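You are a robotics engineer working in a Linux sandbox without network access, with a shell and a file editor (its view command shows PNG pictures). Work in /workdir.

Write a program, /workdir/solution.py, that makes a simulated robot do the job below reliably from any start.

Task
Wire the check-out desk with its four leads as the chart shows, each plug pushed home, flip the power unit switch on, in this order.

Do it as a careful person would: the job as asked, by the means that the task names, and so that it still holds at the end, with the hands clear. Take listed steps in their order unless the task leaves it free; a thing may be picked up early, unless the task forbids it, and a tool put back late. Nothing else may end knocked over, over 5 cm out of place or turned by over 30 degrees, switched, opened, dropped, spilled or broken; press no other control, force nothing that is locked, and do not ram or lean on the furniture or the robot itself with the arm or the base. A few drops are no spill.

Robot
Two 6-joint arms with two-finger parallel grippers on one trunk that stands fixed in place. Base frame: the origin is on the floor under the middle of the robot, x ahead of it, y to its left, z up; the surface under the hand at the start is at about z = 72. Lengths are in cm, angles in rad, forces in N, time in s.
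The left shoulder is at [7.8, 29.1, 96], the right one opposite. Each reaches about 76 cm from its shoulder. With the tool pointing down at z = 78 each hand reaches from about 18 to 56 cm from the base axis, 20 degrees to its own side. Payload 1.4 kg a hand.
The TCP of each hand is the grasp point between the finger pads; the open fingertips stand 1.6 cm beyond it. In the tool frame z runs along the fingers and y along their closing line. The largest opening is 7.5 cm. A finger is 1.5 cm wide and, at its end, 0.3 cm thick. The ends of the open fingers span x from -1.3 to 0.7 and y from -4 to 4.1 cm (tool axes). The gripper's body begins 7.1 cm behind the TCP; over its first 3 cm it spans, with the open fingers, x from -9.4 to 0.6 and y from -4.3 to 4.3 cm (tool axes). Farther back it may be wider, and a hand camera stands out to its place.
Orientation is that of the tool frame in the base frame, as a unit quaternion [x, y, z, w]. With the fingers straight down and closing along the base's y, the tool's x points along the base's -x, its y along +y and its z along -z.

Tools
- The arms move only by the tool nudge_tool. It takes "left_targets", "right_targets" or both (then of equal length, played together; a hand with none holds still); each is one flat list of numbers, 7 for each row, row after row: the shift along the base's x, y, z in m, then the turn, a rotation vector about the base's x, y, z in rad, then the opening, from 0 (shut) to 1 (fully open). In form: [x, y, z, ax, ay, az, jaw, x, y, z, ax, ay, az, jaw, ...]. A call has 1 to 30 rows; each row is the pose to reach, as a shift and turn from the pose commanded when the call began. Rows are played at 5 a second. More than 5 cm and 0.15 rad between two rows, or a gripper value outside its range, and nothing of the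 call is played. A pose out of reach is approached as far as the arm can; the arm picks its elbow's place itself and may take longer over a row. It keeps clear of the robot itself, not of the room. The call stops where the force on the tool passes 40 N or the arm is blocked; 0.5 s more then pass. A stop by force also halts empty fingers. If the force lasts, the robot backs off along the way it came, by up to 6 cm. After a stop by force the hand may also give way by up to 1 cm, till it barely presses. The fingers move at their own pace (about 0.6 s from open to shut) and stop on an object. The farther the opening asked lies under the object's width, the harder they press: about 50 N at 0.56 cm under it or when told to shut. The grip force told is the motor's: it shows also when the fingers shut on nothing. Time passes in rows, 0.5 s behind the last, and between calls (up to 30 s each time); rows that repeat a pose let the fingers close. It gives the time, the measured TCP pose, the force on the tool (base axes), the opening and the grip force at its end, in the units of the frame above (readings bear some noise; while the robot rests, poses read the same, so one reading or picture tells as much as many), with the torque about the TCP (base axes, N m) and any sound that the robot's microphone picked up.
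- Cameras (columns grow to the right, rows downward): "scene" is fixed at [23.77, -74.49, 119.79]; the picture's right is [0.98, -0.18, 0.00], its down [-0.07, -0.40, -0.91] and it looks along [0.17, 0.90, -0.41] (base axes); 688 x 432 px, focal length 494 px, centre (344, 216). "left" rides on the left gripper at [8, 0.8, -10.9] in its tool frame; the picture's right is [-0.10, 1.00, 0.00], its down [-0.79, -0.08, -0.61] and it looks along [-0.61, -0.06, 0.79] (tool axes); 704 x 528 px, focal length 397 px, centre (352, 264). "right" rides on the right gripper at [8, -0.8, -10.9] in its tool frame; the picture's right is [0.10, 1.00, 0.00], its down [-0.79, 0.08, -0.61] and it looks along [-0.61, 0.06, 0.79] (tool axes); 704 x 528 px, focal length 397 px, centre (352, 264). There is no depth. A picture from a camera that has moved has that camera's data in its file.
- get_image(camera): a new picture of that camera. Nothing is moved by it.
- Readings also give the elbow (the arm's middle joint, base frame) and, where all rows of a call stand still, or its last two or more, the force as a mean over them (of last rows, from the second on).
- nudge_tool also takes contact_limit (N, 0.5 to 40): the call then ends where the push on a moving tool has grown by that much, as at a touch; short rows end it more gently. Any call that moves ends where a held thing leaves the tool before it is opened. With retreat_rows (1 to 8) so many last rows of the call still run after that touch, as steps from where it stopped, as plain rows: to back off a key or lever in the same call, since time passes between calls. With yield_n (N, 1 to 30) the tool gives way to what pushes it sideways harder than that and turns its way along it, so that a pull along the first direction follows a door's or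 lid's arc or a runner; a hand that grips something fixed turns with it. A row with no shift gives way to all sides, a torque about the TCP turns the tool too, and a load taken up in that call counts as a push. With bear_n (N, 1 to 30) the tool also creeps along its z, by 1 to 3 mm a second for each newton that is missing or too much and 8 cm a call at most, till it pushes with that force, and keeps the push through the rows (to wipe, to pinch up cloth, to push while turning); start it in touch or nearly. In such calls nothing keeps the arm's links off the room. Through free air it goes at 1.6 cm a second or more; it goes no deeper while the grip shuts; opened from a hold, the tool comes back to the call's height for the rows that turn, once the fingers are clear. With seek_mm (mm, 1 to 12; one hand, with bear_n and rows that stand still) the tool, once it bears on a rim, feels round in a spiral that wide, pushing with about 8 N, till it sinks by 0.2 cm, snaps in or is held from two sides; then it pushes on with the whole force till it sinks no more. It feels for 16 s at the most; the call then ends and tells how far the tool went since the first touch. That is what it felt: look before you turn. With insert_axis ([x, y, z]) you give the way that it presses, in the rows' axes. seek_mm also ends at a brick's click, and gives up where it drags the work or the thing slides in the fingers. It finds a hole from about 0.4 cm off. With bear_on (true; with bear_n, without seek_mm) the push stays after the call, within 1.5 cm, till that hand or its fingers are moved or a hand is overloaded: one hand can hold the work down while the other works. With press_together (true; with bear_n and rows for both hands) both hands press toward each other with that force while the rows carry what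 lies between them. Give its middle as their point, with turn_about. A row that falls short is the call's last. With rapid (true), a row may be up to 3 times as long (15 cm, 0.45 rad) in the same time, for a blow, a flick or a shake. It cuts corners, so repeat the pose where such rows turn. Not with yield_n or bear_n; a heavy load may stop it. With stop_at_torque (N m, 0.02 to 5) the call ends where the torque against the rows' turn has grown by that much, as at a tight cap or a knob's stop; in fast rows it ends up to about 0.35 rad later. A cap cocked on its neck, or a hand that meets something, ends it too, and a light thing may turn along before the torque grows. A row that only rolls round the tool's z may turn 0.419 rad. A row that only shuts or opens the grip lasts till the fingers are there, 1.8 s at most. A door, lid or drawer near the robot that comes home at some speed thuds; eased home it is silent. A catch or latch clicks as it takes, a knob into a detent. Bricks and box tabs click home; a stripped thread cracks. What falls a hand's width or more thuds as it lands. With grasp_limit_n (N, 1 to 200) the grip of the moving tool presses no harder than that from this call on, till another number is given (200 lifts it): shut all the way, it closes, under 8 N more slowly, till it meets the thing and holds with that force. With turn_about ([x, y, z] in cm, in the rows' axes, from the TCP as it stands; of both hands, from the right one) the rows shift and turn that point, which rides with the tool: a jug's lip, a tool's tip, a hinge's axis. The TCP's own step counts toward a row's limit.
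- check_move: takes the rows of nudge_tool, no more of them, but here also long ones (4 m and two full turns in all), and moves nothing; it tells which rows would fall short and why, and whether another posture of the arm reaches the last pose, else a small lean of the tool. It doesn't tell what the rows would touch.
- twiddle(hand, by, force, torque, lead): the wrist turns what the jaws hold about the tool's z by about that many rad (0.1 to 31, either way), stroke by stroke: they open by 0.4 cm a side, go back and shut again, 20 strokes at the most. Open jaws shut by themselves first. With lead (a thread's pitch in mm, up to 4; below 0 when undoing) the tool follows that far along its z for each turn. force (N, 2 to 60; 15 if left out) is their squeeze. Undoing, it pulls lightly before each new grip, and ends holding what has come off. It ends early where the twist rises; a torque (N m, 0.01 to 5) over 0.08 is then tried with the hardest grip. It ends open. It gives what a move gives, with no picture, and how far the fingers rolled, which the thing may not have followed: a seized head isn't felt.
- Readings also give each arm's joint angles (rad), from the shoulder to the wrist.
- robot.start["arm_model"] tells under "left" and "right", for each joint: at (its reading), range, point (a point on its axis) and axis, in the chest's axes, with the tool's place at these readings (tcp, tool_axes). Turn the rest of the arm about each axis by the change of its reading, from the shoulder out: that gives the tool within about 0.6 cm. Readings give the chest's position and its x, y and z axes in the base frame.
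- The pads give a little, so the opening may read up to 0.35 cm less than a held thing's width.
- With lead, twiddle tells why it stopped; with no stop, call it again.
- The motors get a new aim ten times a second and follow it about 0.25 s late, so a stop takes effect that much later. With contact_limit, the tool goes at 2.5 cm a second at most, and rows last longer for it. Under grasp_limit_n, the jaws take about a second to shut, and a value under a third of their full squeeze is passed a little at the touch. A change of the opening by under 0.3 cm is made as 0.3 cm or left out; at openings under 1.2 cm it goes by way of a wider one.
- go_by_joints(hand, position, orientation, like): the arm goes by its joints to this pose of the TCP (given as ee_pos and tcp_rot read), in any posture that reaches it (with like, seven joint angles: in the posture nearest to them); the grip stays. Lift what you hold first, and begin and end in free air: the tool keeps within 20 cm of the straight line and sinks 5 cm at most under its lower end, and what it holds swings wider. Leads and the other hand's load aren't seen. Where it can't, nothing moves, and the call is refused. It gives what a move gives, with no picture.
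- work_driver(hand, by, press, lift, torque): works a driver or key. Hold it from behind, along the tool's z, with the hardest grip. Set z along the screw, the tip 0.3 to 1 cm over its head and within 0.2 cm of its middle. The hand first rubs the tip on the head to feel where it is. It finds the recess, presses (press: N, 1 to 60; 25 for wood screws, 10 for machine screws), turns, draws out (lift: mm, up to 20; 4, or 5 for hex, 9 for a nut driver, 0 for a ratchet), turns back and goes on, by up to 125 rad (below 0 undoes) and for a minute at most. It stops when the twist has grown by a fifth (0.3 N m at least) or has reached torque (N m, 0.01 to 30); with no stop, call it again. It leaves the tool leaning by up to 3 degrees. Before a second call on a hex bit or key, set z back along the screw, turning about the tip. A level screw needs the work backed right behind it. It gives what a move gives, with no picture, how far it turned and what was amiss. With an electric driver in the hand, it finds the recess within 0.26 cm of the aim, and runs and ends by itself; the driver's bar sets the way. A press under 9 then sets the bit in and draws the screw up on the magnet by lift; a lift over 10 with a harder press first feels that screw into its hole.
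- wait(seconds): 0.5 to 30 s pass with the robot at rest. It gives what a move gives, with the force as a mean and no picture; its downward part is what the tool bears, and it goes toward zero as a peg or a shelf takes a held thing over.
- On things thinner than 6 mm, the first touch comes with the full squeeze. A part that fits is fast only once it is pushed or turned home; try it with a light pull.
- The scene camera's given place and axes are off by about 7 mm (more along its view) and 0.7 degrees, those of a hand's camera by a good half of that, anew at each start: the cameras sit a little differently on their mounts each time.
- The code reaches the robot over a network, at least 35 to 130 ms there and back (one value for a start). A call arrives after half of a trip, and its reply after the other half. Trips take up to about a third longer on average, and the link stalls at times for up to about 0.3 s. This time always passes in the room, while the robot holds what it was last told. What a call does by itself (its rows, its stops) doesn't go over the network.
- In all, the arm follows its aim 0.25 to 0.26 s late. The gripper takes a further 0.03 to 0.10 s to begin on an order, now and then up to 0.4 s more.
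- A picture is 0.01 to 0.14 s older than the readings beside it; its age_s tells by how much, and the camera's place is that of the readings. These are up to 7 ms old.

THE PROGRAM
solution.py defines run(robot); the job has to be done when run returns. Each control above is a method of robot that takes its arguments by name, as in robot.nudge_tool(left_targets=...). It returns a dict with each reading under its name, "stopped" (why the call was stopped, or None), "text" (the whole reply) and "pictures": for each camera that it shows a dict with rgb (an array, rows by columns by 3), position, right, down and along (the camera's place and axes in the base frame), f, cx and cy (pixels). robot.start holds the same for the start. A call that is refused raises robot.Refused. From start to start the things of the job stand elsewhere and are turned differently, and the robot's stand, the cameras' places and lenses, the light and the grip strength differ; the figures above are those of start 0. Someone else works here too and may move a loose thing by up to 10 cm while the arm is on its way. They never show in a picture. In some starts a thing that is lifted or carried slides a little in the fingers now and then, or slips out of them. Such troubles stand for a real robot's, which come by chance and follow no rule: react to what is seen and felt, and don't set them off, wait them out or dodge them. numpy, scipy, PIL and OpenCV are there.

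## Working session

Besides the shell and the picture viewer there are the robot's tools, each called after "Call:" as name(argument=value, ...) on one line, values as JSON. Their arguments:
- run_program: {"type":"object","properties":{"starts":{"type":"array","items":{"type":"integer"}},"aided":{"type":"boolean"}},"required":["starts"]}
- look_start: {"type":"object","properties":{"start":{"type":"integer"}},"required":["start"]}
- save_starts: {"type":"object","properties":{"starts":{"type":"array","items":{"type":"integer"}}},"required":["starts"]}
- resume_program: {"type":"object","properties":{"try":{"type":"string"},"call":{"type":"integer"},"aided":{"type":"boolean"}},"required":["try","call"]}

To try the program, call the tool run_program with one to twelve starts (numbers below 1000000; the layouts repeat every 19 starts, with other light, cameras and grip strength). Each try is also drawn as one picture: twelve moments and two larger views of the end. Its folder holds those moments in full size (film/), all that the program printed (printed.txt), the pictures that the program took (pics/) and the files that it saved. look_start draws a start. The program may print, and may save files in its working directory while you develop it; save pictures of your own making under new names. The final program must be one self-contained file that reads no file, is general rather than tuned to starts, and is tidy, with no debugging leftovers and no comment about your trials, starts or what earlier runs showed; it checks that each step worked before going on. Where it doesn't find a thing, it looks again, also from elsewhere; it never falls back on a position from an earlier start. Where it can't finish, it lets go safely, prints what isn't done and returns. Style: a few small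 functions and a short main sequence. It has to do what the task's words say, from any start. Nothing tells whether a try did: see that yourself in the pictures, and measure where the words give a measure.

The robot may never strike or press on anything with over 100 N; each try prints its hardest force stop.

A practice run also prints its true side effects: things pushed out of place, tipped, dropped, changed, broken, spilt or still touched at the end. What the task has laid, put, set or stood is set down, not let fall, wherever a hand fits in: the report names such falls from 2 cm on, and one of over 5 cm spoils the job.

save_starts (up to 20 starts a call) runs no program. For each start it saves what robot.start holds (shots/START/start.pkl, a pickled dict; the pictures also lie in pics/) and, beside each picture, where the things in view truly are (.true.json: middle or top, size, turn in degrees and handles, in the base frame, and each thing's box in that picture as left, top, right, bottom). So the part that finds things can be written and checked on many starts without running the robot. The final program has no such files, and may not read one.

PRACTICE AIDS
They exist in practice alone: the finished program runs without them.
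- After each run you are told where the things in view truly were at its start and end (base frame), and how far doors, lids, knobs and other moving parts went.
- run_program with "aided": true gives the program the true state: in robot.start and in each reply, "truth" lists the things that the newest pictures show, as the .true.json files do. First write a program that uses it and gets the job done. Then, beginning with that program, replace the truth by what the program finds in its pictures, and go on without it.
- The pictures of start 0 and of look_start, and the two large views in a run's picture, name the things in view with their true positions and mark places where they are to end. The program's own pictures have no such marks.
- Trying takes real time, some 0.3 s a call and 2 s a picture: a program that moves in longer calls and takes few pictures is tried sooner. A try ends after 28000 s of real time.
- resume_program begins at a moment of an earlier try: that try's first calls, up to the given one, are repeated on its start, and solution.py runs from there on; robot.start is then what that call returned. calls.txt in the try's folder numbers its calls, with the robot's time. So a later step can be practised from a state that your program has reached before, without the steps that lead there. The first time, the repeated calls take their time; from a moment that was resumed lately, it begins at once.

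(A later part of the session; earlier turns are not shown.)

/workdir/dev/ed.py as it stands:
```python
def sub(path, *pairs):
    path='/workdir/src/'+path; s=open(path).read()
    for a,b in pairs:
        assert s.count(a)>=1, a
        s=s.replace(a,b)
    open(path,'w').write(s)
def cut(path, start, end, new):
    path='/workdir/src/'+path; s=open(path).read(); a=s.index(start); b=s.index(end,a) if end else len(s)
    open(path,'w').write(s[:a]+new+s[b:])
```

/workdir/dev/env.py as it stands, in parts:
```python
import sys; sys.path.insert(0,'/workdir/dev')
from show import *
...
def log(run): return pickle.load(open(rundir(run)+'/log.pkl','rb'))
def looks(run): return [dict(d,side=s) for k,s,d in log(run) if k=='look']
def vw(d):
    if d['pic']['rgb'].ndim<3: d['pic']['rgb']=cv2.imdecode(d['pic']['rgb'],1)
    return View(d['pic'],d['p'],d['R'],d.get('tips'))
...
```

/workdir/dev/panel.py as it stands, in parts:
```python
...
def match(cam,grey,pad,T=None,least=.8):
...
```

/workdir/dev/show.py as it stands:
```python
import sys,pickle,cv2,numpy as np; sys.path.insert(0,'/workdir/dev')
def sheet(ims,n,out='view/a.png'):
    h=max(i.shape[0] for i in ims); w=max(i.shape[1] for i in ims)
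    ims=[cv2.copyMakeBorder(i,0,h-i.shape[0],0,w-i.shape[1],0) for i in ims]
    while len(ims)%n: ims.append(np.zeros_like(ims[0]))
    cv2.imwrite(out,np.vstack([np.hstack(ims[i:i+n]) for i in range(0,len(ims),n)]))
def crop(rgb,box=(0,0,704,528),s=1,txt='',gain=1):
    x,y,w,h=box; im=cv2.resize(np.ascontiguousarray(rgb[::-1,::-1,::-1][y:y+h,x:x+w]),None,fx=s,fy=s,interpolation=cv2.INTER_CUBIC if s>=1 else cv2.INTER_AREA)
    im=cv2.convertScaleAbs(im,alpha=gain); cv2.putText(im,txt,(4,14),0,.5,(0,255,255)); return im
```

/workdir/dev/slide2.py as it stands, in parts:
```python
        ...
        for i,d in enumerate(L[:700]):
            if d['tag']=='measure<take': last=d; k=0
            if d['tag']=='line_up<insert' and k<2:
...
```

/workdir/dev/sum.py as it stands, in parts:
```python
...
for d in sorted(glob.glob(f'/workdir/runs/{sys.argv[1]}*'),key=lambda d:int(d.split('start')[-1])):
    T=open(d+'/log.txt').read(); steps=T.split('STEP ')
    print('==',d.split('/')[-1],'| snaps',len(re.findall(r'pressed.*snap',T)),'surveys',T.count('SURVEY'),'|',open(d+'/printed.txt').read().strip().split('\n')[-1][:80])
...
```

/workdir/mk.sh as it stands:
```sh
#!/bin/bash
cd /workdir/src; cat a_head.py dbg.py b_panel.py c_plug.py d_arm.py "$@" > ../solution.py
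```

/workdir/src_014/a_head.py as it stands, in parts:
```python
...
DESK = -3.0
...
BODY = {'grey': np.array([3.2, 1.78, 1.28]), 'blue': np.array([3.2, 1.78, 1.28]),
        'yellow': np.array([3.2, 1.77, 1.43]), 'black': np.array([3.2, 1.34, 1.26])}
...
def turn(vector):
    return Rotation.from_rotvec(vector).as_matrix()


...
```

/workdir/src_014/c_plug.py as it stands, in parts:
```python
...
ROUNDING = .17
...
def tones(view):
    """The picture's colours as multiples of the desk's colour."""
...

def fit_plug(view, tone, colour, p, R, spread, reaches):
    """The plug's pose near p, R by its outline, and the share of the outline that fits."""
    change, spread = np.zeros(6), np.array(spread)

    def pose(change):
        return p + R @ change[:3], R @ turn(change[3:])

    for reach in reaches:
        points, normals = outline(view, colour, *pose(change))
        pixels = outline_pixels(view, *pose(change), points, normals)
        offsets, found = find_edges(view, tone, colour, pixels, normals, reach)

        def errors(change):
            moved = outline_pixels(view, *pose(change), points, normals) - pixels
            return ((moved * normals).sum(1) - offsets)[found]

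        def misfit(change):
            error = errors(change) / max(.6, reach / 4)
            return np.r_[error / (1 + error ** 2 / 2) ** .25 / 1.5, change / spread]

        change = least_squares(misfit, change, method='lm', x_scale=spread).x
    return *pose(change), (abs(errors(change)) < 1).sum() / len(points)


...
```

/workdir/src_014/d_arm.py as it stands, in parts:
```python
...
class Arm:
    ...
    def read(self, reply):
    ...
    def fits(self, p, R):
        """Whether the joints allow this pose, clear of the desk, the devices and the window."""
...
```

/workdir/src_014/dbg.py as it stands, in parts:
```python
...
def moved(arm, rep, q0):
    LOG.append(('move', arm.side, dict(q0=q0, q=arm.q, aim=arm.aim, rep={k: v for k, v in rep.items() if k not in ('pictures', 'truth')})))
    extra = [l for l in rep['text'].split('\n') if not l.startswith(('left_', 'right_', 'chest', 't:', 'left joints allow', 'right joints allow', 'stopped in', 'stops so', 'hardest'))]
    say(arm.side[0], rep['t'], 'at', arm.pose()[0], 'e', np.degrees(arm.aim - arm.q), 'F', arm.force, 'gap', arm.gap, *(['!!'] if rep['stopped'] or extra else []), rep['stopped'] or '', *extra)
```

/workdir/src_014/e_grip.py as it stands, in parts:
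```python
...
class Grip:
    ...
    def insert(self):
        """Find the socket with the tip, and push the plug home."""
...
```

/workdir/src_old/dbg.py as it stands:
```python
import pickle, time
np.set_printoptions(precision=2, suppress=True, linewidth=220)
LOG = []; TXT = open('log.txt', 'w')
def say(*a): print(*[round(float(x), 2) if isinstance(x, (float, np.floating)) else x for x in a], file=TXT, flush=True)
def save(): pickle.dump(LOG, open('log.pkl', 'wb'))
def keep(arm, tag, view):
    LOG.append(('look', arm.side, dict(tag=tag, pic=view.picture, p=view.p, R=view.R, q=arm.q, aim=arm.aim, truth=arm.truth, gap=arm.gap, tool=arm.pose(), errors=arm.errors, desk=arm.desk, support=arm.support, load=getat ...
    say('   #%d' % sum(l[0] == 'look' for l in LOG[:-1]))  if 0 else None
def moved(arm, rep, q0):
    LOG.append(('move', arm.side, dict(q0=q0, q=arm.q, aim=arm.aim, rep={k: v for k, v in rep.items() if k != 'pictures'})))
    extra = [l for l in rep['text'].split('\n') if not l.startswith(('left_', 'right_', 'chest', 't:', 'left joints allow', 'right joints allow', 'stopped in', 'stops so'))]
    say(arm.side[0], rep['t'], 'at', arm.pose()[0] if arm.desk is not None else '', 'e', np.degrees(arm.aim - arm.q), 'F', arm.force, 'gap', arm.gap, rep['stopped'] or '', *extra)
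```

```bash
cd /workdir && sed -i "s/'stopped in', 'stops so', 'hardest'))/'stopped in', 'stops so', 'hardest', 'head pan'))/" src/dbg.py && sed -i "s#T=open(d+'/log.txt').read();#T=re.sub(r'(!!  )?head pan, tilt: \\\\[.*?\\\\]','',open(d+'/log.txt').read()).replace(': the arm was blocked; the commanded pose is now the measured one',' blocked');#" dev/sum.py && grep -n "T=re" dev/sum.py | cut -c1-150; python3 dev/sum.py 014_start32 600 | cut -c1-700; cat dev/ins.py; python3 dev/ins.py 014 | cut -c1-200 | head -50
```

```text
4:    T=re.sub(r'(!!  )?head pan, tilt: \[.*?\]','',open(d+'/log.txt').read()).replace(': the arm was blocked; the commanded pose is now the measured 
== 014_start32 | snaps 8 surveys 2 | The desk is wired and switched on.
   PRINT None :: #52 !! stopped in row 11 (left hand) blocked heard: snap | #53 pressed 24 [1. -0.03 -0.08] [-0.2 -1.5 0.1] snap
   PRINTER USB None :: #92 !! stopped in row 11 (left hand) blocked heard: snap
   SCAN -14.3 :: #171 measure 0.63 [0.36 0.02 0.07] [0.11 0.22 -0.29] 
   SCAN None :: #250 pressed 12 [0.08 0.11 -0.26] [0.2 1.3 -0.2]
   POWER DC OUT None :: #315 !! stopped in row 11 (right hand) blocked heard: snap
import sys,glob,re,numpy as np
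rows=[]
for d in sorted(sum([glob.glob(f'/workdir/runs/{a}*') for a in sys.argv[1:]],[])):
    step=''; cur=None; ms=[]
    for l in open(d+'/log.txt'):
        if l.startswith('STEP'): step=l[5:].split(' None')[0].replace('TERMINAL ','')
        v=[float(a) for a in re.findall(r'-?\d+\.\d*',l)]
        if l.startswith('   measure'): ms=ms[-1:]+[v]
        if l.startswith('   pressed'):
            f=int(l.split()[1])
            if f==12: cur=dict(run=d.split('/')[-1].replace('_start','/'),step=step,first=v,ms=ms,res=[]); rows.append(cur)
            elif cur: cur['res'].append((f,v,'snap' in l))
by={}
for r in rows:
    out='miss' if not r['res'] else ('ok%d'%r['res'][-1][0] if r['res'][-1][2] else 'JAM')
    by.setdefault((r['step'],out),[]).append(r)
for k in sorted(by):
    F=np.array([r['first'][:6] for r in by[k]]); np.set_printoptions(precision=2,suppress=True,linewidth=200)
    print(k,len(F),'x',F[:,0][:9],'y',F[:,1][:9],'z',F[:,2][:9])
('DC IN', 'JAM') 2 x [0.44 0.18] y [0.03 0.15] z [ 0.01 -0.37]
('DC IN', 'miss') 1 x [-0.55] y [0.04] z [-0.1]
('DC IN', 'ok22') 2 x [0.57 0.61] y [ 0.02 -0.01] z [-0.06 -0.04]
('DC IN', 'ok24') 1 x [0.6] y [0.04] z [0.11]
('DC IN', 'ok26') 1 x [0.65] y [0.01] z [0.04]
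('NET', 'ok22') 4 x [0.96 0.9  0.78 0.91] y [-0.01  0.02 -0.01 -0.02] z [-0.07 -0.07 -0.04 -0.06]
('POWER DC OUT', 'ok22') 4 x [0.35 0.62 0.53 0.47] y [ 0.02 -0.01 -0.02 -0.04] z [-0.   -0.05 -0.07  0.01]
('POWER DC OUT', 'ok24') 1 x [0.52] y [-0.06] z [0.01]
('PRINT', 'miss') 2 x [0.05 0.12] y [-0.    0.19] z [-0.45 -0.35]
('PRINT', 'ok22') 3 x [0.42 0.44 0.49] y [0.03 0.02 0.  ] z [-0.08 -0.08 -0.06]
('PRINT', 'ok24') 1 x [0.5] y [-0.03] z [-0.11]
('PRINTER USB', 'ok22') 4 x [0.37 0.45 0.5  0.52] y [0.01 0.04 0.   0.05] z [-0.07 -0.07 -0.08 -0.06]
('ROUTER LAN', 'ok22') 4 x [0.88 0.87 0.82 0.89] y [-0.01  0.03 -0.02  0.01] z [-0.06 -0.04 -0.05 -0.05]
('SCAN', 'JAM') 1 x [0.3] y [-0.04] z [0.24]
('SCAN', 'miss') 2 x [0.08 0.08] y [-0.1   0.11] z [-0.27 -0.26]
('SCAN', 'ok22') 3 x [0.47 0.47 0.48] y [ 0.   -0.04 -0.08] z [-0.05 -0.09 -0.05]
('SCANNER USB', 'ok22') 4 x [0.34 0.43 0.54 0.47] y [ 0.01  0.03 -0.    0.  ] z [ 0.   -0.03 -0.06 -0.03]
```

```bash
cd /workdir && python3 dev/ins.py 012 013 | cut -c1-60 | grep -v ok; cat dev/see.py; f(){ awk "/look #$2 /{p=1} /look #$3 /{p=0} p" runs/014_start$1/log.txt | grep -v '^ look' | cut -c1-170; }; f 25 28 44; f 31 17 31
```

```text
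('DC IN', 'JAM') 1 x [0.17] y [0.19] z [-0.42]
('DC IN', 'miss') 1 x [0.13] y [0.19] z [-0.31]
('NET', 'miss') 3 x [0.08 0.04 0.14] y [-0.17  0.26 -0.07] z
('POWER DC OUT', 'JAM') 1 x [0.48] y [-0.19] z [-0.5]
('PRINT', 'miss') 3 x [0.07 0.1  0.  ] y [-0.13 -0.06  0.22]
('PRINTER USB', 'JAM') 2 x [0.49 0.33] y [-0.01  0.04] z [-0
('SCAN', 'miss') 2 x [0.11 0.02] y [0.11 0.2 ] z [-0.34 -0.3
('SCANNER USB', 'JAM') 3 x [0.34 0.26 0.32] y [-0.02 -0.01 -
('SCANNER USB', 'miss') 4 x [-0.25 -0.3  -0.14  0.  ] y [-0.
# usage: see.py RUN full|fit N N N...
from env import *
L=looks(sys.argv[1]); mode=sys.argv[2]; ids=[int(a) for a in sys.argv[3:]]; ims=[]
for i in ids:
    d=L[i]; v=vw(d)
    if mode=='full': ims.append(crop(v.picture['rgb'],(0,100,704,428),s=.62 if len(ids)>4 else 1,txt=f"#{i} {d['tag']}",gain=1.4))
    elif mode=='mid': ims.append(crop(v.picture['rgb'],(212,200,280,240),s=1.25,txt=f"#{i} {d['tag']}",gain=1.5))
    else:
        n=d['notes'][-1]; ims.append(overlay(v,n['colour'],n['p'],n['R'],r=58,txt=f"#{i} {d['tag'][:9]} {n['share']:.2f}"))
sheet(ims,(3 if len(ids)>4 else 2) if mode=='full' else 4)
l 92.7 at [-10.46   8.34  -0.84] e [ 0.    1.17  0.29 -0.19  0.65 -0.34] F [-0.9  1.5  2.1] gap 1.71 
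   put miss [ 0.19 -0.1   0.1 ]
l 94.0 at [-10.52   8.37  -0.88] e [-0.25 -0.13  0.13 -0.23 -0.13  0.07] F [-0.9  1.   0.6] gap 3.0 
l 95.6 at [-10.68   8.52   0.9 ] e [-0.15 -1.65 -0.09 -0.28 -0.08  0.18] F [ 0.3 -0.5 -3.8] gap 3.0 
l 96.9 at [-10.58   8.47   6.05] e [ 0.15 -0.8  -0.93  0.68  0.05  0.89] F [-0.1  0.5 -2.7] gap 3.0 
  plan left (0, 30, array([0., 0., 0.]), 0) from [-10.5    8.4   -2.36] 0 to [-1.6  8.4  0. ]
l 99.0 at [-11.61   8.43   3.95] e [ 0.01 -1.03  0.73 -1.11  0.46  0.13] F [ 2.8 -2.1 -2.5] gap 3.0 
   spot [-10.5    8.4   -2.36] 2.13 [-10.39   8.36] -1;
l 101.0 at [-11.61   8.39   0.78] e [-0.62  1.2   0.37 -1.16 -0.67 -0.88] F [-0.6  0.1  3.2] gap 3.0 
l 102.5 at [-11.42   8.26  -0.68] e [-0.89  0.95  0.44 -0.95 -0.71 -0.7 ] F [-0.5 -1.4  2.6] gap 3.0 
l 103.9 at [-11.24   8.4   -1.03] e [-0.73  1.34  0.55 -1.37 -0.74  0.28] F [-1.1 -0.2  6.8] gap 3.0 
   grasp miss [0.07 0.04 0.13]
l 105.4 at [-11.12   8.31  -0.94] e [-0.41  0.2  -0.21 -0.04  0.07 -0.16] F [-1.6  0.6  0. ] gap 1.69 
   measure 0.99 [ 0.06 -0.    0.03] [ 0.14  1.56 -0.16] offset [-0.03  0.    1.5 ]
l 107.2 at [-11.07   8.38   3.14] e [-0.24 -0.33 -0.93  0.34  0.7  -0.07] F [-0.9  0.1 -3.2] gap 1.69 
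   strain 0.8
l 108.5 at [-8.23  8.59  3.2 ] e [-0.37  1.56 -0.83 -1.11 -0.71 -0.52] F [-4.4  1.3  2.4] gap 1.69 
   strain 0.77
l 109.8 at [-5.66  8.56  2.66] e [ 0.09  1.   -0.55 -0.93 -0.27 -0.17] F [-5.1  2.7  2.3] gap 1.69 
   strain 0.58
l 111.2 at [-5.28  8.49  1.22] e [-0.29  0.89 -0.41 -1.18 -0.64 -0.68] F [-4.9  1.9  1.4] gap 1.69 
   slide 0 [-0.09 -0.    1.5 ]
l 112.4 at [-4.61  8.52  1.28] e [-0.19  1.07 -0.65 -1.01 -0.35 -0.44] F [-4.3  1.4  2.1] gap 1.69 
   slide 0 [-0.09 -0.    1.5 ]
   line [-1.28  0.05 -0.06] [ 0.43  0.96 -1.35]
l 113.9 at [-4.55  8.49  1.13] e [-0.37  0.97 -0.89 -0.7  -0.32 -0.43] F [-4.8  1.6  2.2] gap 1.69 
   line [-1.19  0.02 -0.21] [ 0.46  0.96 -1.34]
l 116.8 at [-4.11  8.28  1.45] e [-0.45 -0.38 -0.57 -0.64 -0.1  -0.27] F [-1.7  0.3 -1. ] gap 1.69 
   line [-0.76 -0.16  0.06] [ 0.17  0.43 -1.24]
l 119.4 at [-3.9   8.45  1.26] e [-0.45  1.15 -0.75 -0.54  0.01 -0.19] F [-5.5  2.1  2.7] gap 1.69 
   line [-0.48 -0.    0.03] [ 0.13  0.33 -0.86]
l 120.9 at [-3.77  8.69  1.12] e [-0.2   1.15 -1.04 -0.5   0.11 -0.11] F [-4.6  1.8  2.4] gap 1.69 
   line [-0.38  0.27 -0.19] [ 0.25  0.5  -0.46]
l 123.7 at [-3.37  8.26  1.44] e [ 0.04 -0.27 -0.54 -0.64  0.04 -0.18] F [-1.1  0.1 -1.2] gap 1.69 
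   line [0.04 0.04 0.07] [-0.02 -0.03 -0.43]
l 127.4 at [-3.16  8.63  0.85] e [-0.72  0.92 -1.9  -3.23  1.07  0.09] F [-8.2  2.2  2.7] gap 1.69 
   pressed 12 nose [ 0.05 -0.   -0.45] [ 0.2  0.7 -0.5] None
l 129.2 at [-4.69  8.73  0.08] e [ 0.2  -1.31 -0.14 -0.02  0.82  0.64] F [ 5.  -1.6 -3.3] gap 1.69 
l 130.6 at [-5.48  8.82  0.71] e [ 0.23 -1.15  0.26  0.63 -0.36 -0.64] F [ 4.8 -1.7 -4.3] gap 1.69 
   slide 0 [-0.08 -0.    1.47]
l 132.2 at [-4.99  8.88  0.9 ] e [ 0.27 -1.16 -1.31  0.43 -0.5  -0.45] F [-0.4  0.6 -3.3] gap 1.69 
l 63.4 at [-6.43  7.31 -0.54] e [-0.25  1.11  0.62 -0.9  -0.47 -0.63] F [-0.2 -1.4  2.3] gap 3.2 
l 64.9 at [-6.52  7.38 -1.12] e [-0.38  1.3   0.41 -0.65  0.63 -0.5 ] F [-0.7 -1.9  5.1] gap 3.2 
   grasp miss [-0.04 -0.17  0.1 ]
l 66.4 at [-6.52  7.36 -0.99] e [-0.09  0.12 -0.15 -0.32 -0.21 -0.11] F [-3.4  2.3  0.3] gap 1.68 
   measure 0.86 [ 0.1  -0.03 -0.01] [ 0.13  1.22 -0.31] offset [-0.23  0.    1.59]
l 68.2 at [-6.37  7.41  2.97] e [-0.02 -1.39 -0.35  0.46  0.51  0.48] F [ 0.2  0.4 -2.4] gap 1.68 
   strain 0.68
l 70.1 at [-6.27  8.39  2.61] e [-0.36 -1.63  0.49 -0.52 -0.5  -0.57] F [ 4.  -3.8 -3.5] gap 1.68 
   strain 0.52
l 71.9 at [-5.62  8.5   1.33] e [-0.38  1.18 -0.93 -0.27 -0.24 -0.58] F [-6.3  1.9  2.5] gap 1.68 
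   slide 0 [-0.32 -0.03  1.65]
l 73.3 at [-4.85  8.43  1.32] e [-0.44  1.18 -0.86  0.68  0.74  0.43] F [-4.6  2.1  2.9] gap 1.68 
   slide 0 [-0.32 -0.03  1.65]
   line [-1.28 -0.11  0.01] [ 0.32  1.06 -1.29]
l 74.8 at [-4.63  8.48  1.25] e [-0.49  1.08 -0.79  0.44  0.55  0.36] F [-4.1  2.4  2.5] gap 1.68 
   line [-1.12 -0.01 -0.11] [ 0.35  1.14 -1.13]
l 76.3 at [-4.39  8.51  1.33] e [-0.41  1.15 -0.82  0.44  0.52  0.26] F [-4.3  1.7  2.6] gap 1.68 
   line [-0.83  0.05  0.01] [ 0.23  0.88 -0.89]
l 77.9 at [-4.07  8.39  1.28] e [-0.51  1.01 -0.63  0.33  0.32  0.11] F [-4.5  1.3  1.7] gap 1.68 
   line [-0.53 -0.08 -0.01] [ 0.18  0.7  -0.86]
l 79.4 at [-4.    8.51  1.25] e [-0.53  1.12 -0.83  0.16  0.26  0.01] F [-4.7  2.2  2.9] gap 1.68 
   line [-0.44  0.05 -0.06] [ 0.2   0.7  -0.63]
l 80.7 at [-3.78  8.46  1.23] e [-0.5   0.97 -0.72  0.33  0.3   0.12] F [-5.   2.5  2.3] gap 1.68 
   line [-0.22 -0.03 -0.06] [ 0.12  0.58 -0.64]
l 84.9 at [-3.32  8.69  1.05] e [-0.76  0.9  -1.66 -3.38  1.07 -0.06] F [-8.1  1.3  2.8] gap 1.68 
   pressed 12 nose [ 0.12  0.19 -0.35] [ 0.2  1.2 -0.1] None
l 86.8 at [-4.58  8.88  0.93] e [ 0.27 -1.45  0.11 -0.1   0.64  0.69] F [ 4.7 -2.4 -3.6] gap 1.68 
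l 88.2 at [-5.27  8.8   1.25] e [ 0.43 -1.75  0.68  0.63  0.45 -0.62] F [ 4.9 -1.  -3.7] gap 1.68 
   slide 0 [-0.28 -0.02  1.6 ]
l 89.6 at [-4.97  8.59  1.21] e [ 0.32  1.18 -1.31  1.03  0.47  0.38] F [-4.2  3.6  1.2] gap 1.68 
```

```bash
cd /workdir && awk '/STEP TERMINAL SCAN -14.3/{p=1} p' runs/014_start22/log.txt | grep -E 'STEP|plan|spot|TROUBLE|TUG|tug|!!|put miss|inspect|SURVEY' | sed 's/array(\[0., 0., 0.\])/0/; s/; the commanded pose.*//; s/  */ /g' | cut -c1-210 | head -90
```

```text
STEP TERMINAL SCAN -14.3
 plan right (0, 30, 0, 0) from [ -4.88 -38.6 -2.36] 1 to [ -5. -14.3 -2.36]
 look #127 r hover<spot 21 tcp [ -5.68 -38.84 4.14] surprise [0.07 0.07 0.1 ]
 spot [ -4.88 -38.6 -2.36] 2.01 [ -4.78 -38.38] -24;
 plan right (0, 30, 0, 0) from [ -4.78 -38.38 -2.36] -24 to [ -5. -14.3 -2.36]
 look #128 r hover<spot 11 tcp [ -5.81 -37.93 3.85] surprise [ 0.04 -0.01 0.05]
 spot [ -4.78 -38.38 -2.36] 1.96 [ -4.77 -38.41] -24;
 put miss [0.11 0.17 0.05]
STEP TERMINAL DC IN 15
 plan left (0, 30, 0, 12) from [-7.36 35.31 -2.37] -12 to [-5. 15. -2.37]
 look #137 l hover<spot 17 tcp [-7.96 35.1 3.73] surprise [-0.03 -0.21 0.05]
 spot [-7.36 35.31 -2.37] 1.86 [-7.26 35.31] -9;
 put miss [ 0.13 -0.14 0.07]
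STEP SCANNER USB 28
 plan left (0, 30, 0, 0) from [-5. -2.8 -2.36] 0 to [-5. 28. -2.36]
 look #146 l hover<spot 29 tcp [-6.3 -3.11 3.9 ] surprise [-0.1 -0.13 -0.07]
 spot [-5. -2.8 -2.36] 2.00 [-4.31 -2.1 ] -28; 1.55 [ -5.29 -13.77] 48;
 plan left (0, 30, 0, 0) from [-4.31 -2.1 -2.36] -28 to [-5. 28. -2.36]
 look #147 l hover<spot 28 tcp [-4.88 -1.57 3.79] surprise [ 0.01 0.09 -0.04]
 spot [-4.31 -2.1 -2.36] 2.12 [-4.33 -2.09] -27; 1.31 [ -4.28 -13.75] 70;
 put miss [0.21 0.05 0.25]
STEP TERMINAL SCAN -0.8
 plan left (0, 30, 0, 0) from [ -5. -14.3 -2.36] 0 to [-5. -0.8 -2.36]
 look #157 l hover<spot 23 tcp [ -6.61 -14.37 3.78] surprise [-0.18 -0.08 -0.17]
 spot [ -5. -14.3 -2.36] 2.03 [ -2.42 -13.49] 25;
 plan left (0, 30, 0, 0) from [ -2.42 -13.49 -2.37] 25 to [-5. -0.8 -2.36]
 look #158 l hover<spot 31 tcp [ -3.31 -13.73 3.91] surprise [-0.06 -0.09 0. ]
 spot [ -2.42 -13.49 -2.37] 1.97 [ -2.48 -13.51] 26;
 put miss [ 0.04 -0.06 0.05]
STEP SCANNER USB None
 plan left (0, 30, 0, 0) from [-5. 28. -2.36] 0 to [-1.6 34.5 0. ]
 look #169 l hover<spot 17 tcp [-6.39 28.37 4.42] surprise [-0.03 0.16 0.05]
 spot [-5. 28. -2.36] 1.92 [-5.14 28.14] 22;
 plan left (0, 30, 0, 0) from [-5.14 28.14 -1.98] 22 to [-5. 34.5 -2.36]
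 look #170 l hover<spot 12 tcp [-6.12 27.57 3.83] surprise [ 0.04 -0.11 -0.01]
 spot [-5.14 28.14 -1.98] 1.67 [-5. 28.15] 23;
 plan left (0, 30, 0, 0) from [-5. 28.15 -2.33] 23 to [-1.6 34.5 0. ]
 look #171 l hover<spot 12 tcp [-6.1 27.68 3.85] surprise [ 0. -0.1 -0.01]
 spot [-5. 28.15 -2.33] 1.91 [-5.28 28.05] 23;
 plan left (0, 30, 0, 0) from [-5.28 28.05 -1.83] 23 to [-5. 34.5 -2.36]
 look #172 l hover<spot 15 tcp [-5.92 27.68 4.4 ] surprise [0.05 0.04 0.01]
 spot [-5.28 28.05 -1.83] 1.90 [-5.31 28.04] 23;
 put miss [0.12 0.03 0.15]
 plan left (0, 30, 0, 0) from [-5. 34.5 -2.36] 0 to [-1.6 34.5 0. ]
 look #181 l hover<spot 18 tcp [-6.32 34.6 3.97] surprise [-0.01 -0.03 0.08]
 spot [-5. 34.5 -2.36] 2.05 [-4.62 34.28] 15;
 plan left (0, 30, 0, 0) from [-4.62 34.28 -2.35] 15 to [-1.6 34.5 0. ]
 look #182 l hover<spot 17 tcp [-5.3 33.98 4.12] surprise [ 0.01 -0.04 -0.01]
 spot [-4.62 34.28 -2.35] 2.04 [-4.67 34.27] 15;
l 560.5 at [-2.37 34.52 1.22] e [ 0.3 0.78 -1.17 -3.21 -0.78 -0.14] F [-8.3 -2.2 2.1] gap 1.7 !! heard: snap
 look #200 l inspect<finish 14 tcp [-3.79 34.68 6.71] surprise [ 0.08 -0.02 0.05]
 inspect SCANNER USB 0.82 [-0.09 0.01 0.04]
STEP POWER DC OUT -14.3
 plan left (0, 30, 0, 0) from [-5. 3.4 -2.37] 0 to [ -5. -14.3 -2.37]
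 look #201 l hover<spot 25 tcp [-6.09 2.75 4.74] surprise [-0.02 -0.19 0.01]
 spot [-5. 3.4 -2.37] 1.73 [-4.71 3.15] 10;
 plan left (0, 30, 0, 0) from [-4.71 3.15 -2.37] 10 to [ -5. -14.3 -2.37]
 look #202 l hover<spot 29 tcp [-5.44 3.12 4.07] surprise [ 0.09 0.11 -0.02]
 spot [-4.71 3.15 -2.37] 2.00 [-4.72 3.17] 10; 1.64 [-5.18 14.68] -53;
 put miss [-0.1 -0.02 -0. ]
STEP TERMINAL SCAN None
 plan left (0, 30, 0, 0) from [-5. -0.8 -2.36] 0 to [-1.6 2.8 0. ]
 look #211 l hover<spot 17 tcp [-6.13 -0.51 3.64] surprise [0.06 0.08 0.08]
 spot [-5. -0.8 -2.36] 1.53 [-2.44 -0.25] 40;
 plan left (0, 30, 0, 0) from [-2.44 -0.25 -2.34] 40 to [-1.6 2.8 0. ]
 look #212 l hover<spot 26 tcp [-3.22 -0.9 3.84] surprise [ 0.11 -0.1 0.01]
 spot [-2.44 -0.25 -2.34] 1.73 [-2.86 -0.18] 29;
 plan left (0, 15, array([18., 0., 0.]), 25) from [-2.86 -0.18 -1.85] 29 to [-5. 2.8 -2.36]
 look #213 l hover<spot 22 tcp [-1.32 -2.62 5.17] surprise [ 0.13 -0.12 -0.1 ]
 spot [-2.86 -0.18 -1.85] 1.48 [-1.85 44. ] 13; 1.40 [-2.72 -0.01] 29; 1.19 [-3.77 43.51] -12;
l 622.3 at [-1.12 -2.74 5.5 ] e [0. 0. 0. 0. 0. 0.] F [-1.9 1. 2.7] gap 4.1 !! stopped in row 4 (left hand): the arm was blocked (hand on something outside)
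TROUBLE stopped in row 4 (left hand): the arm was blocked (hand on something outside)
 plan left (0, 30, 0, -40) from [-0.66 -1.87 -2.36] 55 to [-5. 2.8 -2.36]
l 637.0 at [-2.85 -0.63 0.65] e [0. 0. 0. 0. 0. 0.] F [ 4. -3.7 -1.5] gap 4.48 !! stopped in row 13 (left hand): the force on the tool passed its limit at 40 N (the readings are from after the stop)
TROUBLE stopped in row 13 (left hand): the force on the tool passed its limit at 40 N (the readings are from after the stop)
 plan left (0, 30, 0, -40) from [-0.66 -1.87 -2.36] 55 to [-5. 2.8 -2.36]
 look #218 l hover<spot 19 tcp [-2.67 -1.11 2.06] surprise [-0.27 0.66 -0.39]
 spot [-0.66 -1.87 -2.36] 1.64 [-4.59 2.12] 51;
 plan left (0, 30, 0, 0) from [-4.59 2.12 -2.37] 51 to [-1.6 2.8 0. ]
 look #219 l hover<spot 19 tcp [-4.79 0.96 4.21] surprise [ 0.08 -0.12 -0.08]
 spot [-4.59 2.12 -2.37] 1.74 [-4.86 1.9 ] 49; 1.27 [-3.24 40.25] 35; 1.23 [-4.02 42.26] 117;
 plan left (0, 15, 0, 0) from [-4.86 1.9 -1.82] 49 to [-5. 2.8 -2.36]
 look #220 l hover<spot 18 tcp [-4.5 1.93 3.4 ] surprise [-0.02 -0.06 0.1 ]
 spot [-4.86 1.9 -1.82] 1.65 [-4.69 2.12] 48;
 plan left (0, 30, 0, 0) from [-4.69 2.12 -2.34] 48 to [-1.6 2.8 0. ]
 look #221 l hover<spot 20 tcp [-5.1 1.13 4.2 ] surprise [ 0.01 0.03 -0.09]
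 spot [-4.69 2.12 -2.34] 1.83 [-4.78 2.04] 49; 1.26 [-3.13 40.52] 29;
 plan left (0, 30, 0, 0) from [-4.78 2.04 -1.96] 49 to [-5. 2.8 -2.36]
 look #222 l hover<spot 20 tcp [-4.65 0.63 4.01] surprise [-0. -0.07 0.05]
 spot [-4.78 2.04 -1.96] 1.77 [-4.83 1.94] 49; 1.54 [-2.59 43.61] 9; 1.32 [-3.08 41.04] 30; 1.33 [-1.75 39.93] -38;
```

View /workdir/runs/014_start22/film.png

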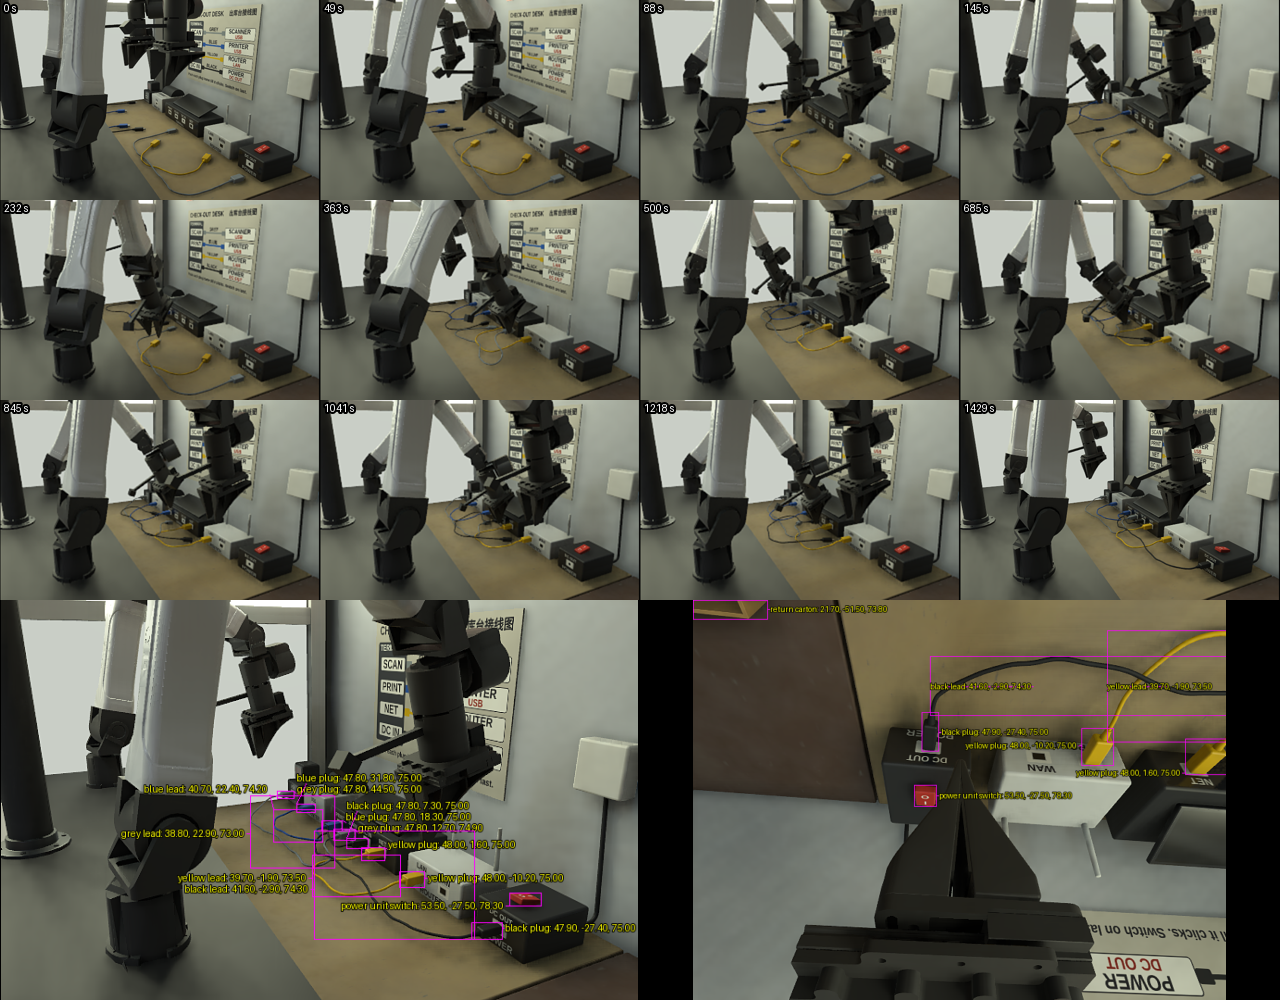

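```bash
cd /workdir && rm -f view/a.png; python3 dev/see.py 014_start22 fit 169 170 171 172 211 212 213 218 219 220 221 222
```

```text
(no output)
```

View /workdir/view/a.png

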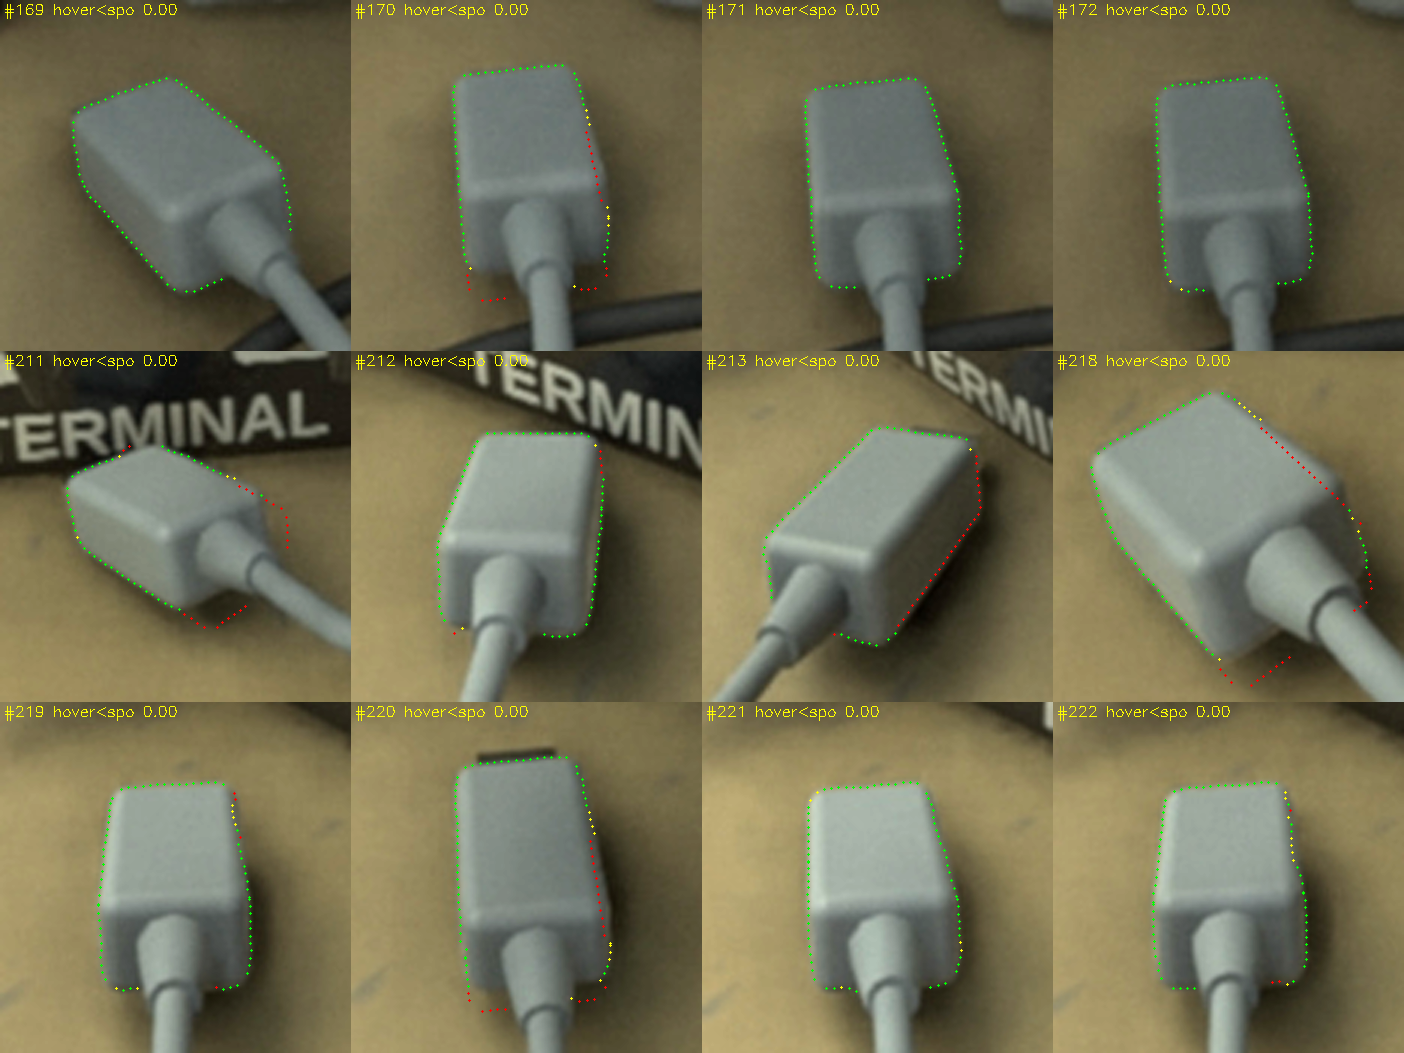

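```bash
cd /workdir && cat > dev/pitch.py <<'EOF'
import sys,glob,re,os; sys.path.insert(0,'dev')
from env import *
if not os.path.exists('/tmp/pi.pkl'):
    D=[]
    for r in sorted(glob.glob('runs/01[234]*')):
        L=looks(r[5:]+'/'); T=open(r+'/log.txt').read().split('\n'); n=-1; spot=None; take=None; first=True
        for l in T:
            m=re.match(r' look #(\d+) . (\S+)',l)
            if m:
                n=int(m[1])
                if n>600: break
                if ('spot' in m[2]) and L[n].get('notes'): spot=n
                if m[2]=='measure<take': take=n; first=True
            if l.startswith('   pressed 12') and first and spot:
                v=[float(a) for a in re.findall(r'-?\d+\.\d*',l)]
                if v[0]>.25:
                    first=False; D.append((r[5:].replace('_start','/'),spot,L[spot],L[take],v))
    pickle.dump(D,open('/tmp/pi.pkl','wb'))
D=pickle.load(open('/tmp/pi.pkl','rb'))
rows=[]
for r,i,d,t,v in D:
    n=d['notes'][-1]; c=n['colour']; view=vw(d); tone=tones(view)
    h=np.arctan2(n['R'][1,0],n['R'][0,0]); flat=turn(Z*h); p0=np.r_[n['p'][:2],DESK+BODY[c][2]/2]
    a=fit_plug(view,tone,c,p0,flat,(.5,.5,.03,.01,.01,.2),(8,5,3,2))
    b=fit_plug(view,tone,c,p0+.25*Z,flat@turn([0,.2,0]),(.7,.5,.15,.15,.1,.25),(10,7,5,3,2))
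    e=Rotation.from_matrix(b[1]).as_euler('ZYX',degrees=True)
    rows.append((r,i,c,a[2],b[2],e[1],e[2],b[0][2]-p0[2],v[2]))
for c in BODY:
    A=np.array([x[3:] for x in rows if x[2]==c]); print(c,len(A),'median',np.median(A,0),'mad',1.48*np.median(abs(A-np.median(A,0)),0))
    for x in rows:
        if x[2]==c and (x[4]-x[3]>.08 or abs(x[8]+.05)>.08): print('   ',x[:2],np.array(x[3:]))
EOF
python3 dev/pitch.py
```

```text
grey 43 median [ 0.86  0.89 -2.46 -0.05  0.29 -0.05] mad [0.05 0.06 1.26 0.87 0.08 0.03]
    ('012/14', 220) [ 0.99  0.84 -3.6  -1.85  0.23 -0.24]
    ('012/15', 176) [0.78 1.   8.41 0.11 0.36 0.1 ]
    ('013/12', 223) [ 0.62  0.7  -1.61 -0.33  0.29 -0.07]
    ('013/7', 159) [ 0.8   0.89 -2.1  -0.65  0.21 -0.01]
    ('014/22', 255) [ 0.67  0.95 15.49 -1.21  0.3   0.24]
    ('014/22', 434) [ 0.69  0.85  8.04  2.17  0.34 -0.  ]
blue 46 median [ 1.    0.99  2.1  -0.08  0.15 -0.07] mad [0.   0.01 0.96 0.4  0.05 0.01]
    ('013/3', 43) [ 1.    1.    1.55  0.74  0.15 -0.28]
    ('013/3', 67) [ 1.    1.    1.   -0.36  0.25 -0.14]
yellow 47 median [ 0.9   0.9  -0.16  0.41 -0.01 -0.05] mad [0.08 0.09 1.16 1.78 0.09 0.01]
    ('012/0', 96) [ 0.8   0.8  -0.58  0.76  0.07 -0.14]
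    ('012/13', 373) [ 0.83  0.87 -0.13  3.52  0.15  0.06]
    ('013/3', 121) [ 0.89  0.88 -0.61  0.76  0.03 -0.22]
    ('013/7', 103) [ 0.79  0.89 -3.67 -0.32 -0.17 -0.07]
black 42 median [ 0.95  0.96  3.89 -0.38  0.27 -0.05] mad [0.04 0.02 0.73 0.96 0.07 0.03]
    ('012/15', 329) [ 0.83  0.95 10.18  0.29  0.35  0.11]
    ('014/22', 325) [ 0.86  0.96 10.41  0.1   0.36  0.01]
    ('014/22', 383) [ 0.67  0.87  7.83 -1.52  0.17  0.11]
    ('014/25', 302) [0.88 0.94 6.34 1.41 0.25 0.04]
```

```bash
cd /workdir && cat > /tmp/e4.py <<'EOF'
import sys; sys.path.insert(0,'/workdir/dev')
from ed import *
sub('c_plug.py',
('''def fit_plug(view, tone, colour, p, R, spread, reaches):
    """The plug's pose near p, R by its outline, and the share of the outline that fits."""
    change, spread = np.zeros(6), np.array(spread)

    def pose(change):
        return p + R @ change[:3], R @ turn(change[3:])
''','''def fit_plug(view, tone, colour, p, R, spread, reaches, pivot=np.zeros(3)):
    """The plug's pose near p, R by its outline, and the share of the outline that fits."""
    change, spread = np.zeros(6), np.array(spread)

    def pose(change):
        tilt = turn(change[3:])
        return p + R @ (change[:3] + pivot - tilt @ pivot), R @ tilt
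'''))
EOF
python3 /tmp/e4.py; cat > dev/pitch2.py <<'EOF'
import sys,glob,re,os; sys.path.insert(0,'dev')
from env import *
D=pickle.load(open('/tmp/pi.pkl','rb'))
rows=[]
for r,i,d,t,v in D:
    n=d['notes'][-1]; c=n['colour']; view=vw(d); tone=tones(view)
    h=np.arctan2(n['R'][1,0],n['R'][0,0]); flat=turn(Z*h); p0=np.r_[n['p'][:2],DESK+BODY[c][2]/2]
    a=fit_plug(view,tone,c,p0,flat,(.5,.5,.03,.01,.01,.2),(8,5,3,2))
    pv=(BODY[c]/2-ROUNDING)*[1,0,-1]; t=turn(Y*.1)
    b=fit_plug(view,tone,c,a[0]+a[1]@(pv-t@pv),a[1]@t,(.5,.5,.04,.03,.15,.2),(9,6,3,2),pv)
    e=Rotation.from_matrix(b[1]).as_euler('ZYX',degrees=True)
    rows.append((r,i,c,a[2],b[2],e[1],e[2],b[0][2]-p0[2],v[2]))
for c in BODY:
    A=np.array([x[3:] for x in rows if x[2]==c]); print(c,len(A),'median',np.median(A,0),'mad',1.48*np.median(abs(A-np.median(A,0)),0))
    for x in rows:
        if x[2]==c and (x[4]-x[3]>.08 or abs(x[8]+.05)>.08 or abs(x[5])>3.5): print('   ',x[:2],np.array(x[3:]))
EOF
python3 dev/pitch2.py
```

```text
grey 43 median [ 0.86  0.89  1.11  1.57  0.02 -0.05] mad [0.05 0.07 7.58 1.73 0.19 0.03]
    ('012/0', 155) [ 0.87  0.89 -6.58  3.25 -0.12 -0.05]
    ('012/13', 219) [ 0.86  0.93 -6.85  3.3  -0.12 -0.04]
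    ('012/14', 191) [ 0.88  0.88 -7.05  2.44 -0.14 -0.06]
    ('012/14', 220) [ 0.99  1.    1.37  0.12  0.02 -0.24]
    ('012/15', 176) [0.78 1.   7.87 0.08 0.28 0.1 ]
    ('012/17', 225) [ 0.84  0.94  1.66  2.04  0.1  -0.04]
    ('012/4', 154) [ 0.82  0.94 -6.88  3.4  -0.14 -0.04]
    ('012/4', 183) [ 0.8   0.77 -9.27  2.76 -0.22 -0.08]
    ('013/1', 175) [ 0.86  0.93 -6.7   3.08 -0.12 -0.03]
    ('013/10', 189) [ 0.81  0.91  2.51  0.42  0.11 -0.06]
    ('013/11', 175) [ 0.86  0.93 -5.5   2.25 -0.1  -0.06]
    ('013/11', 204) [ 0.91  0.85 -6.77  1.46 -0.17 -0.05]
    ('013/12', 175) [ 0.86  0.8   5.29  0.43  0.17 -0.04]
    ('013/12', 223) [ 0.62  0.66 -4.8  -0.61 -0.08 -0.07]
    ('013/16', 139) [ 0.86  0.94 -7.06  2.96 -0.13 -0.05]
    ('013/16', 172) [ 0.85  0.89 -6.28  2.51 -0.16 -0.06]
    ('013/18', 152) [ 0.87  0.88 -4.37  3.71 -0.06 -0.01]
    ('013/5', 157) [ 0.87  0.89 -7.05  2.82 -0.14 -0.03]
    ('013/7', 159) [ 0.8   0.88 -4.14  2.12 -0.03 -0.01]
    ('013/8', 150) [ 0.88  0.88 -7.9   2.67 -0.16 -0.04]
    ('013/8', 179) [ 0.97  0.67 -9.51  2.32 -0.22 -0.05]
    ('013/9', 151) [ 0.84  0.91 -3.99  2.56 -0.06 -0.05]
    ('013/9', 181) [ 0.85  0.88 -7.76  3.25 -0.18 -0.06]
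    ('014/22', 182) [0.88 0.98 2.74 0.02 0.18 0.  ]
    ('014/22', 255) [ 0.67  0.95 15.46 -0.4   0.37  0.24]
    ('014/22', 434) [ 0.69  0.72  6.24 -0.92  0.19 -0.  ]
    ('014/25', 207) [ 0.87  0.99  1.92 -0.16  0.08 -0.05]
    ('014/31', 147) [ 0.86  0.91 -6.9   2.68 -0.12 -0.06]
    ('014/32', 206) [ 0.85  0.84 -6.4   2.76 -0.12 -0.03]
blue 46 median [ 1.    1.    1.11  0.7   0.05 -0.07] mad [0.   0.   1.14 0.94 0.04 0.01]
    ('013/3', 43) [ 1.    1.    0.7   1.4   0.04 -0.28]
    ('013/3', 67) [ 1.    1.    0.12 -0.42  0.13 -0.14]
yellow 47 median [ 0.9   0.94 -2.02 -0.18 -0.08 -0.05] mad [0.08 0.06 1.61 1.15 0.05 0.01]
    ('012/0', 96) [ 0.8   0.88 -2.33 -0.21 -0.07 -0.14]
    ('012/13', 373) [ 0.83  0.87 -3.5   1.42 -0.1   0.06]
    ('012/14', 126) [ 0.87  0.92 -5.39  0.27 -0.22 -0.06]
    ('012/17', 95) [ 0.89  0.98 -4.41 -0.27 -0.16 -0.04]
    ('013/1', 88) [ 0.91  1.   -3.46 -1.08 -0.11 -0.03]
    ('013/10', 75) [ 0.84  0.94 -2.88 -0.52 -0.08 -0.05]
    ('013/10', 94) [ 0.88  0.91 -5.62 -0.5  -0.21 -0.06]
    ('013/11', 110) [ 0.86  0.92 -3.98 -0.65 -0.18 -0.07]
    ('013/12', 301) [ 0.89  0.9  -5.58 -2.4  -0.08 -0.03]
    ('013/16', 84) [ 0.96  0.94 -4.56 -1.15 -0.18 -0.06]
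    ('013/3', 121) [ 0.89  0.89 -2.16  0.42 -0.06 -0.22]
    ('013/7', 103) [ 0.79  0.94 -4.55 -0.37 -0.18 -0.07]
    ('014/25', 116) [ 0.95  0.95 -4.21 -1.13 -0.17 -0.04]
    ('014/32', 122) [ 0.86  0.9  -4.26 -1.89 -0.18 -0.06]
    ('014/32', 143) [ 0.9   0.9  -4.43 -0.96 -0.19 -0.05]
black 42 median [ 0.95  0.96  1.99 -0.31  0.07 -0.05] mad [0.04 0.02 0.61 0.75 0.03 0.03]
    ('012/15', 329) [ 0.83  0.95  9.48 -0.34  0.26  0.11]
    ('013/12', 272) [ 0.87  0.88  3.78 -0.47  0.13 -0.02]
    ('014/22', 325) [ 0.86  0.96  9.81 -0.5   0.28  0.01]
    ('014/22', 383) [ 0.67  0.88  7.38 -0.94  0.15  0.11]
    ('014/22', 407) [ 0.88  0.93  5.72 -0.41  0.21  0.01]
    ('014/25', 302) [0.88 0.94 5.46 0.62 0.16 0.04]
```

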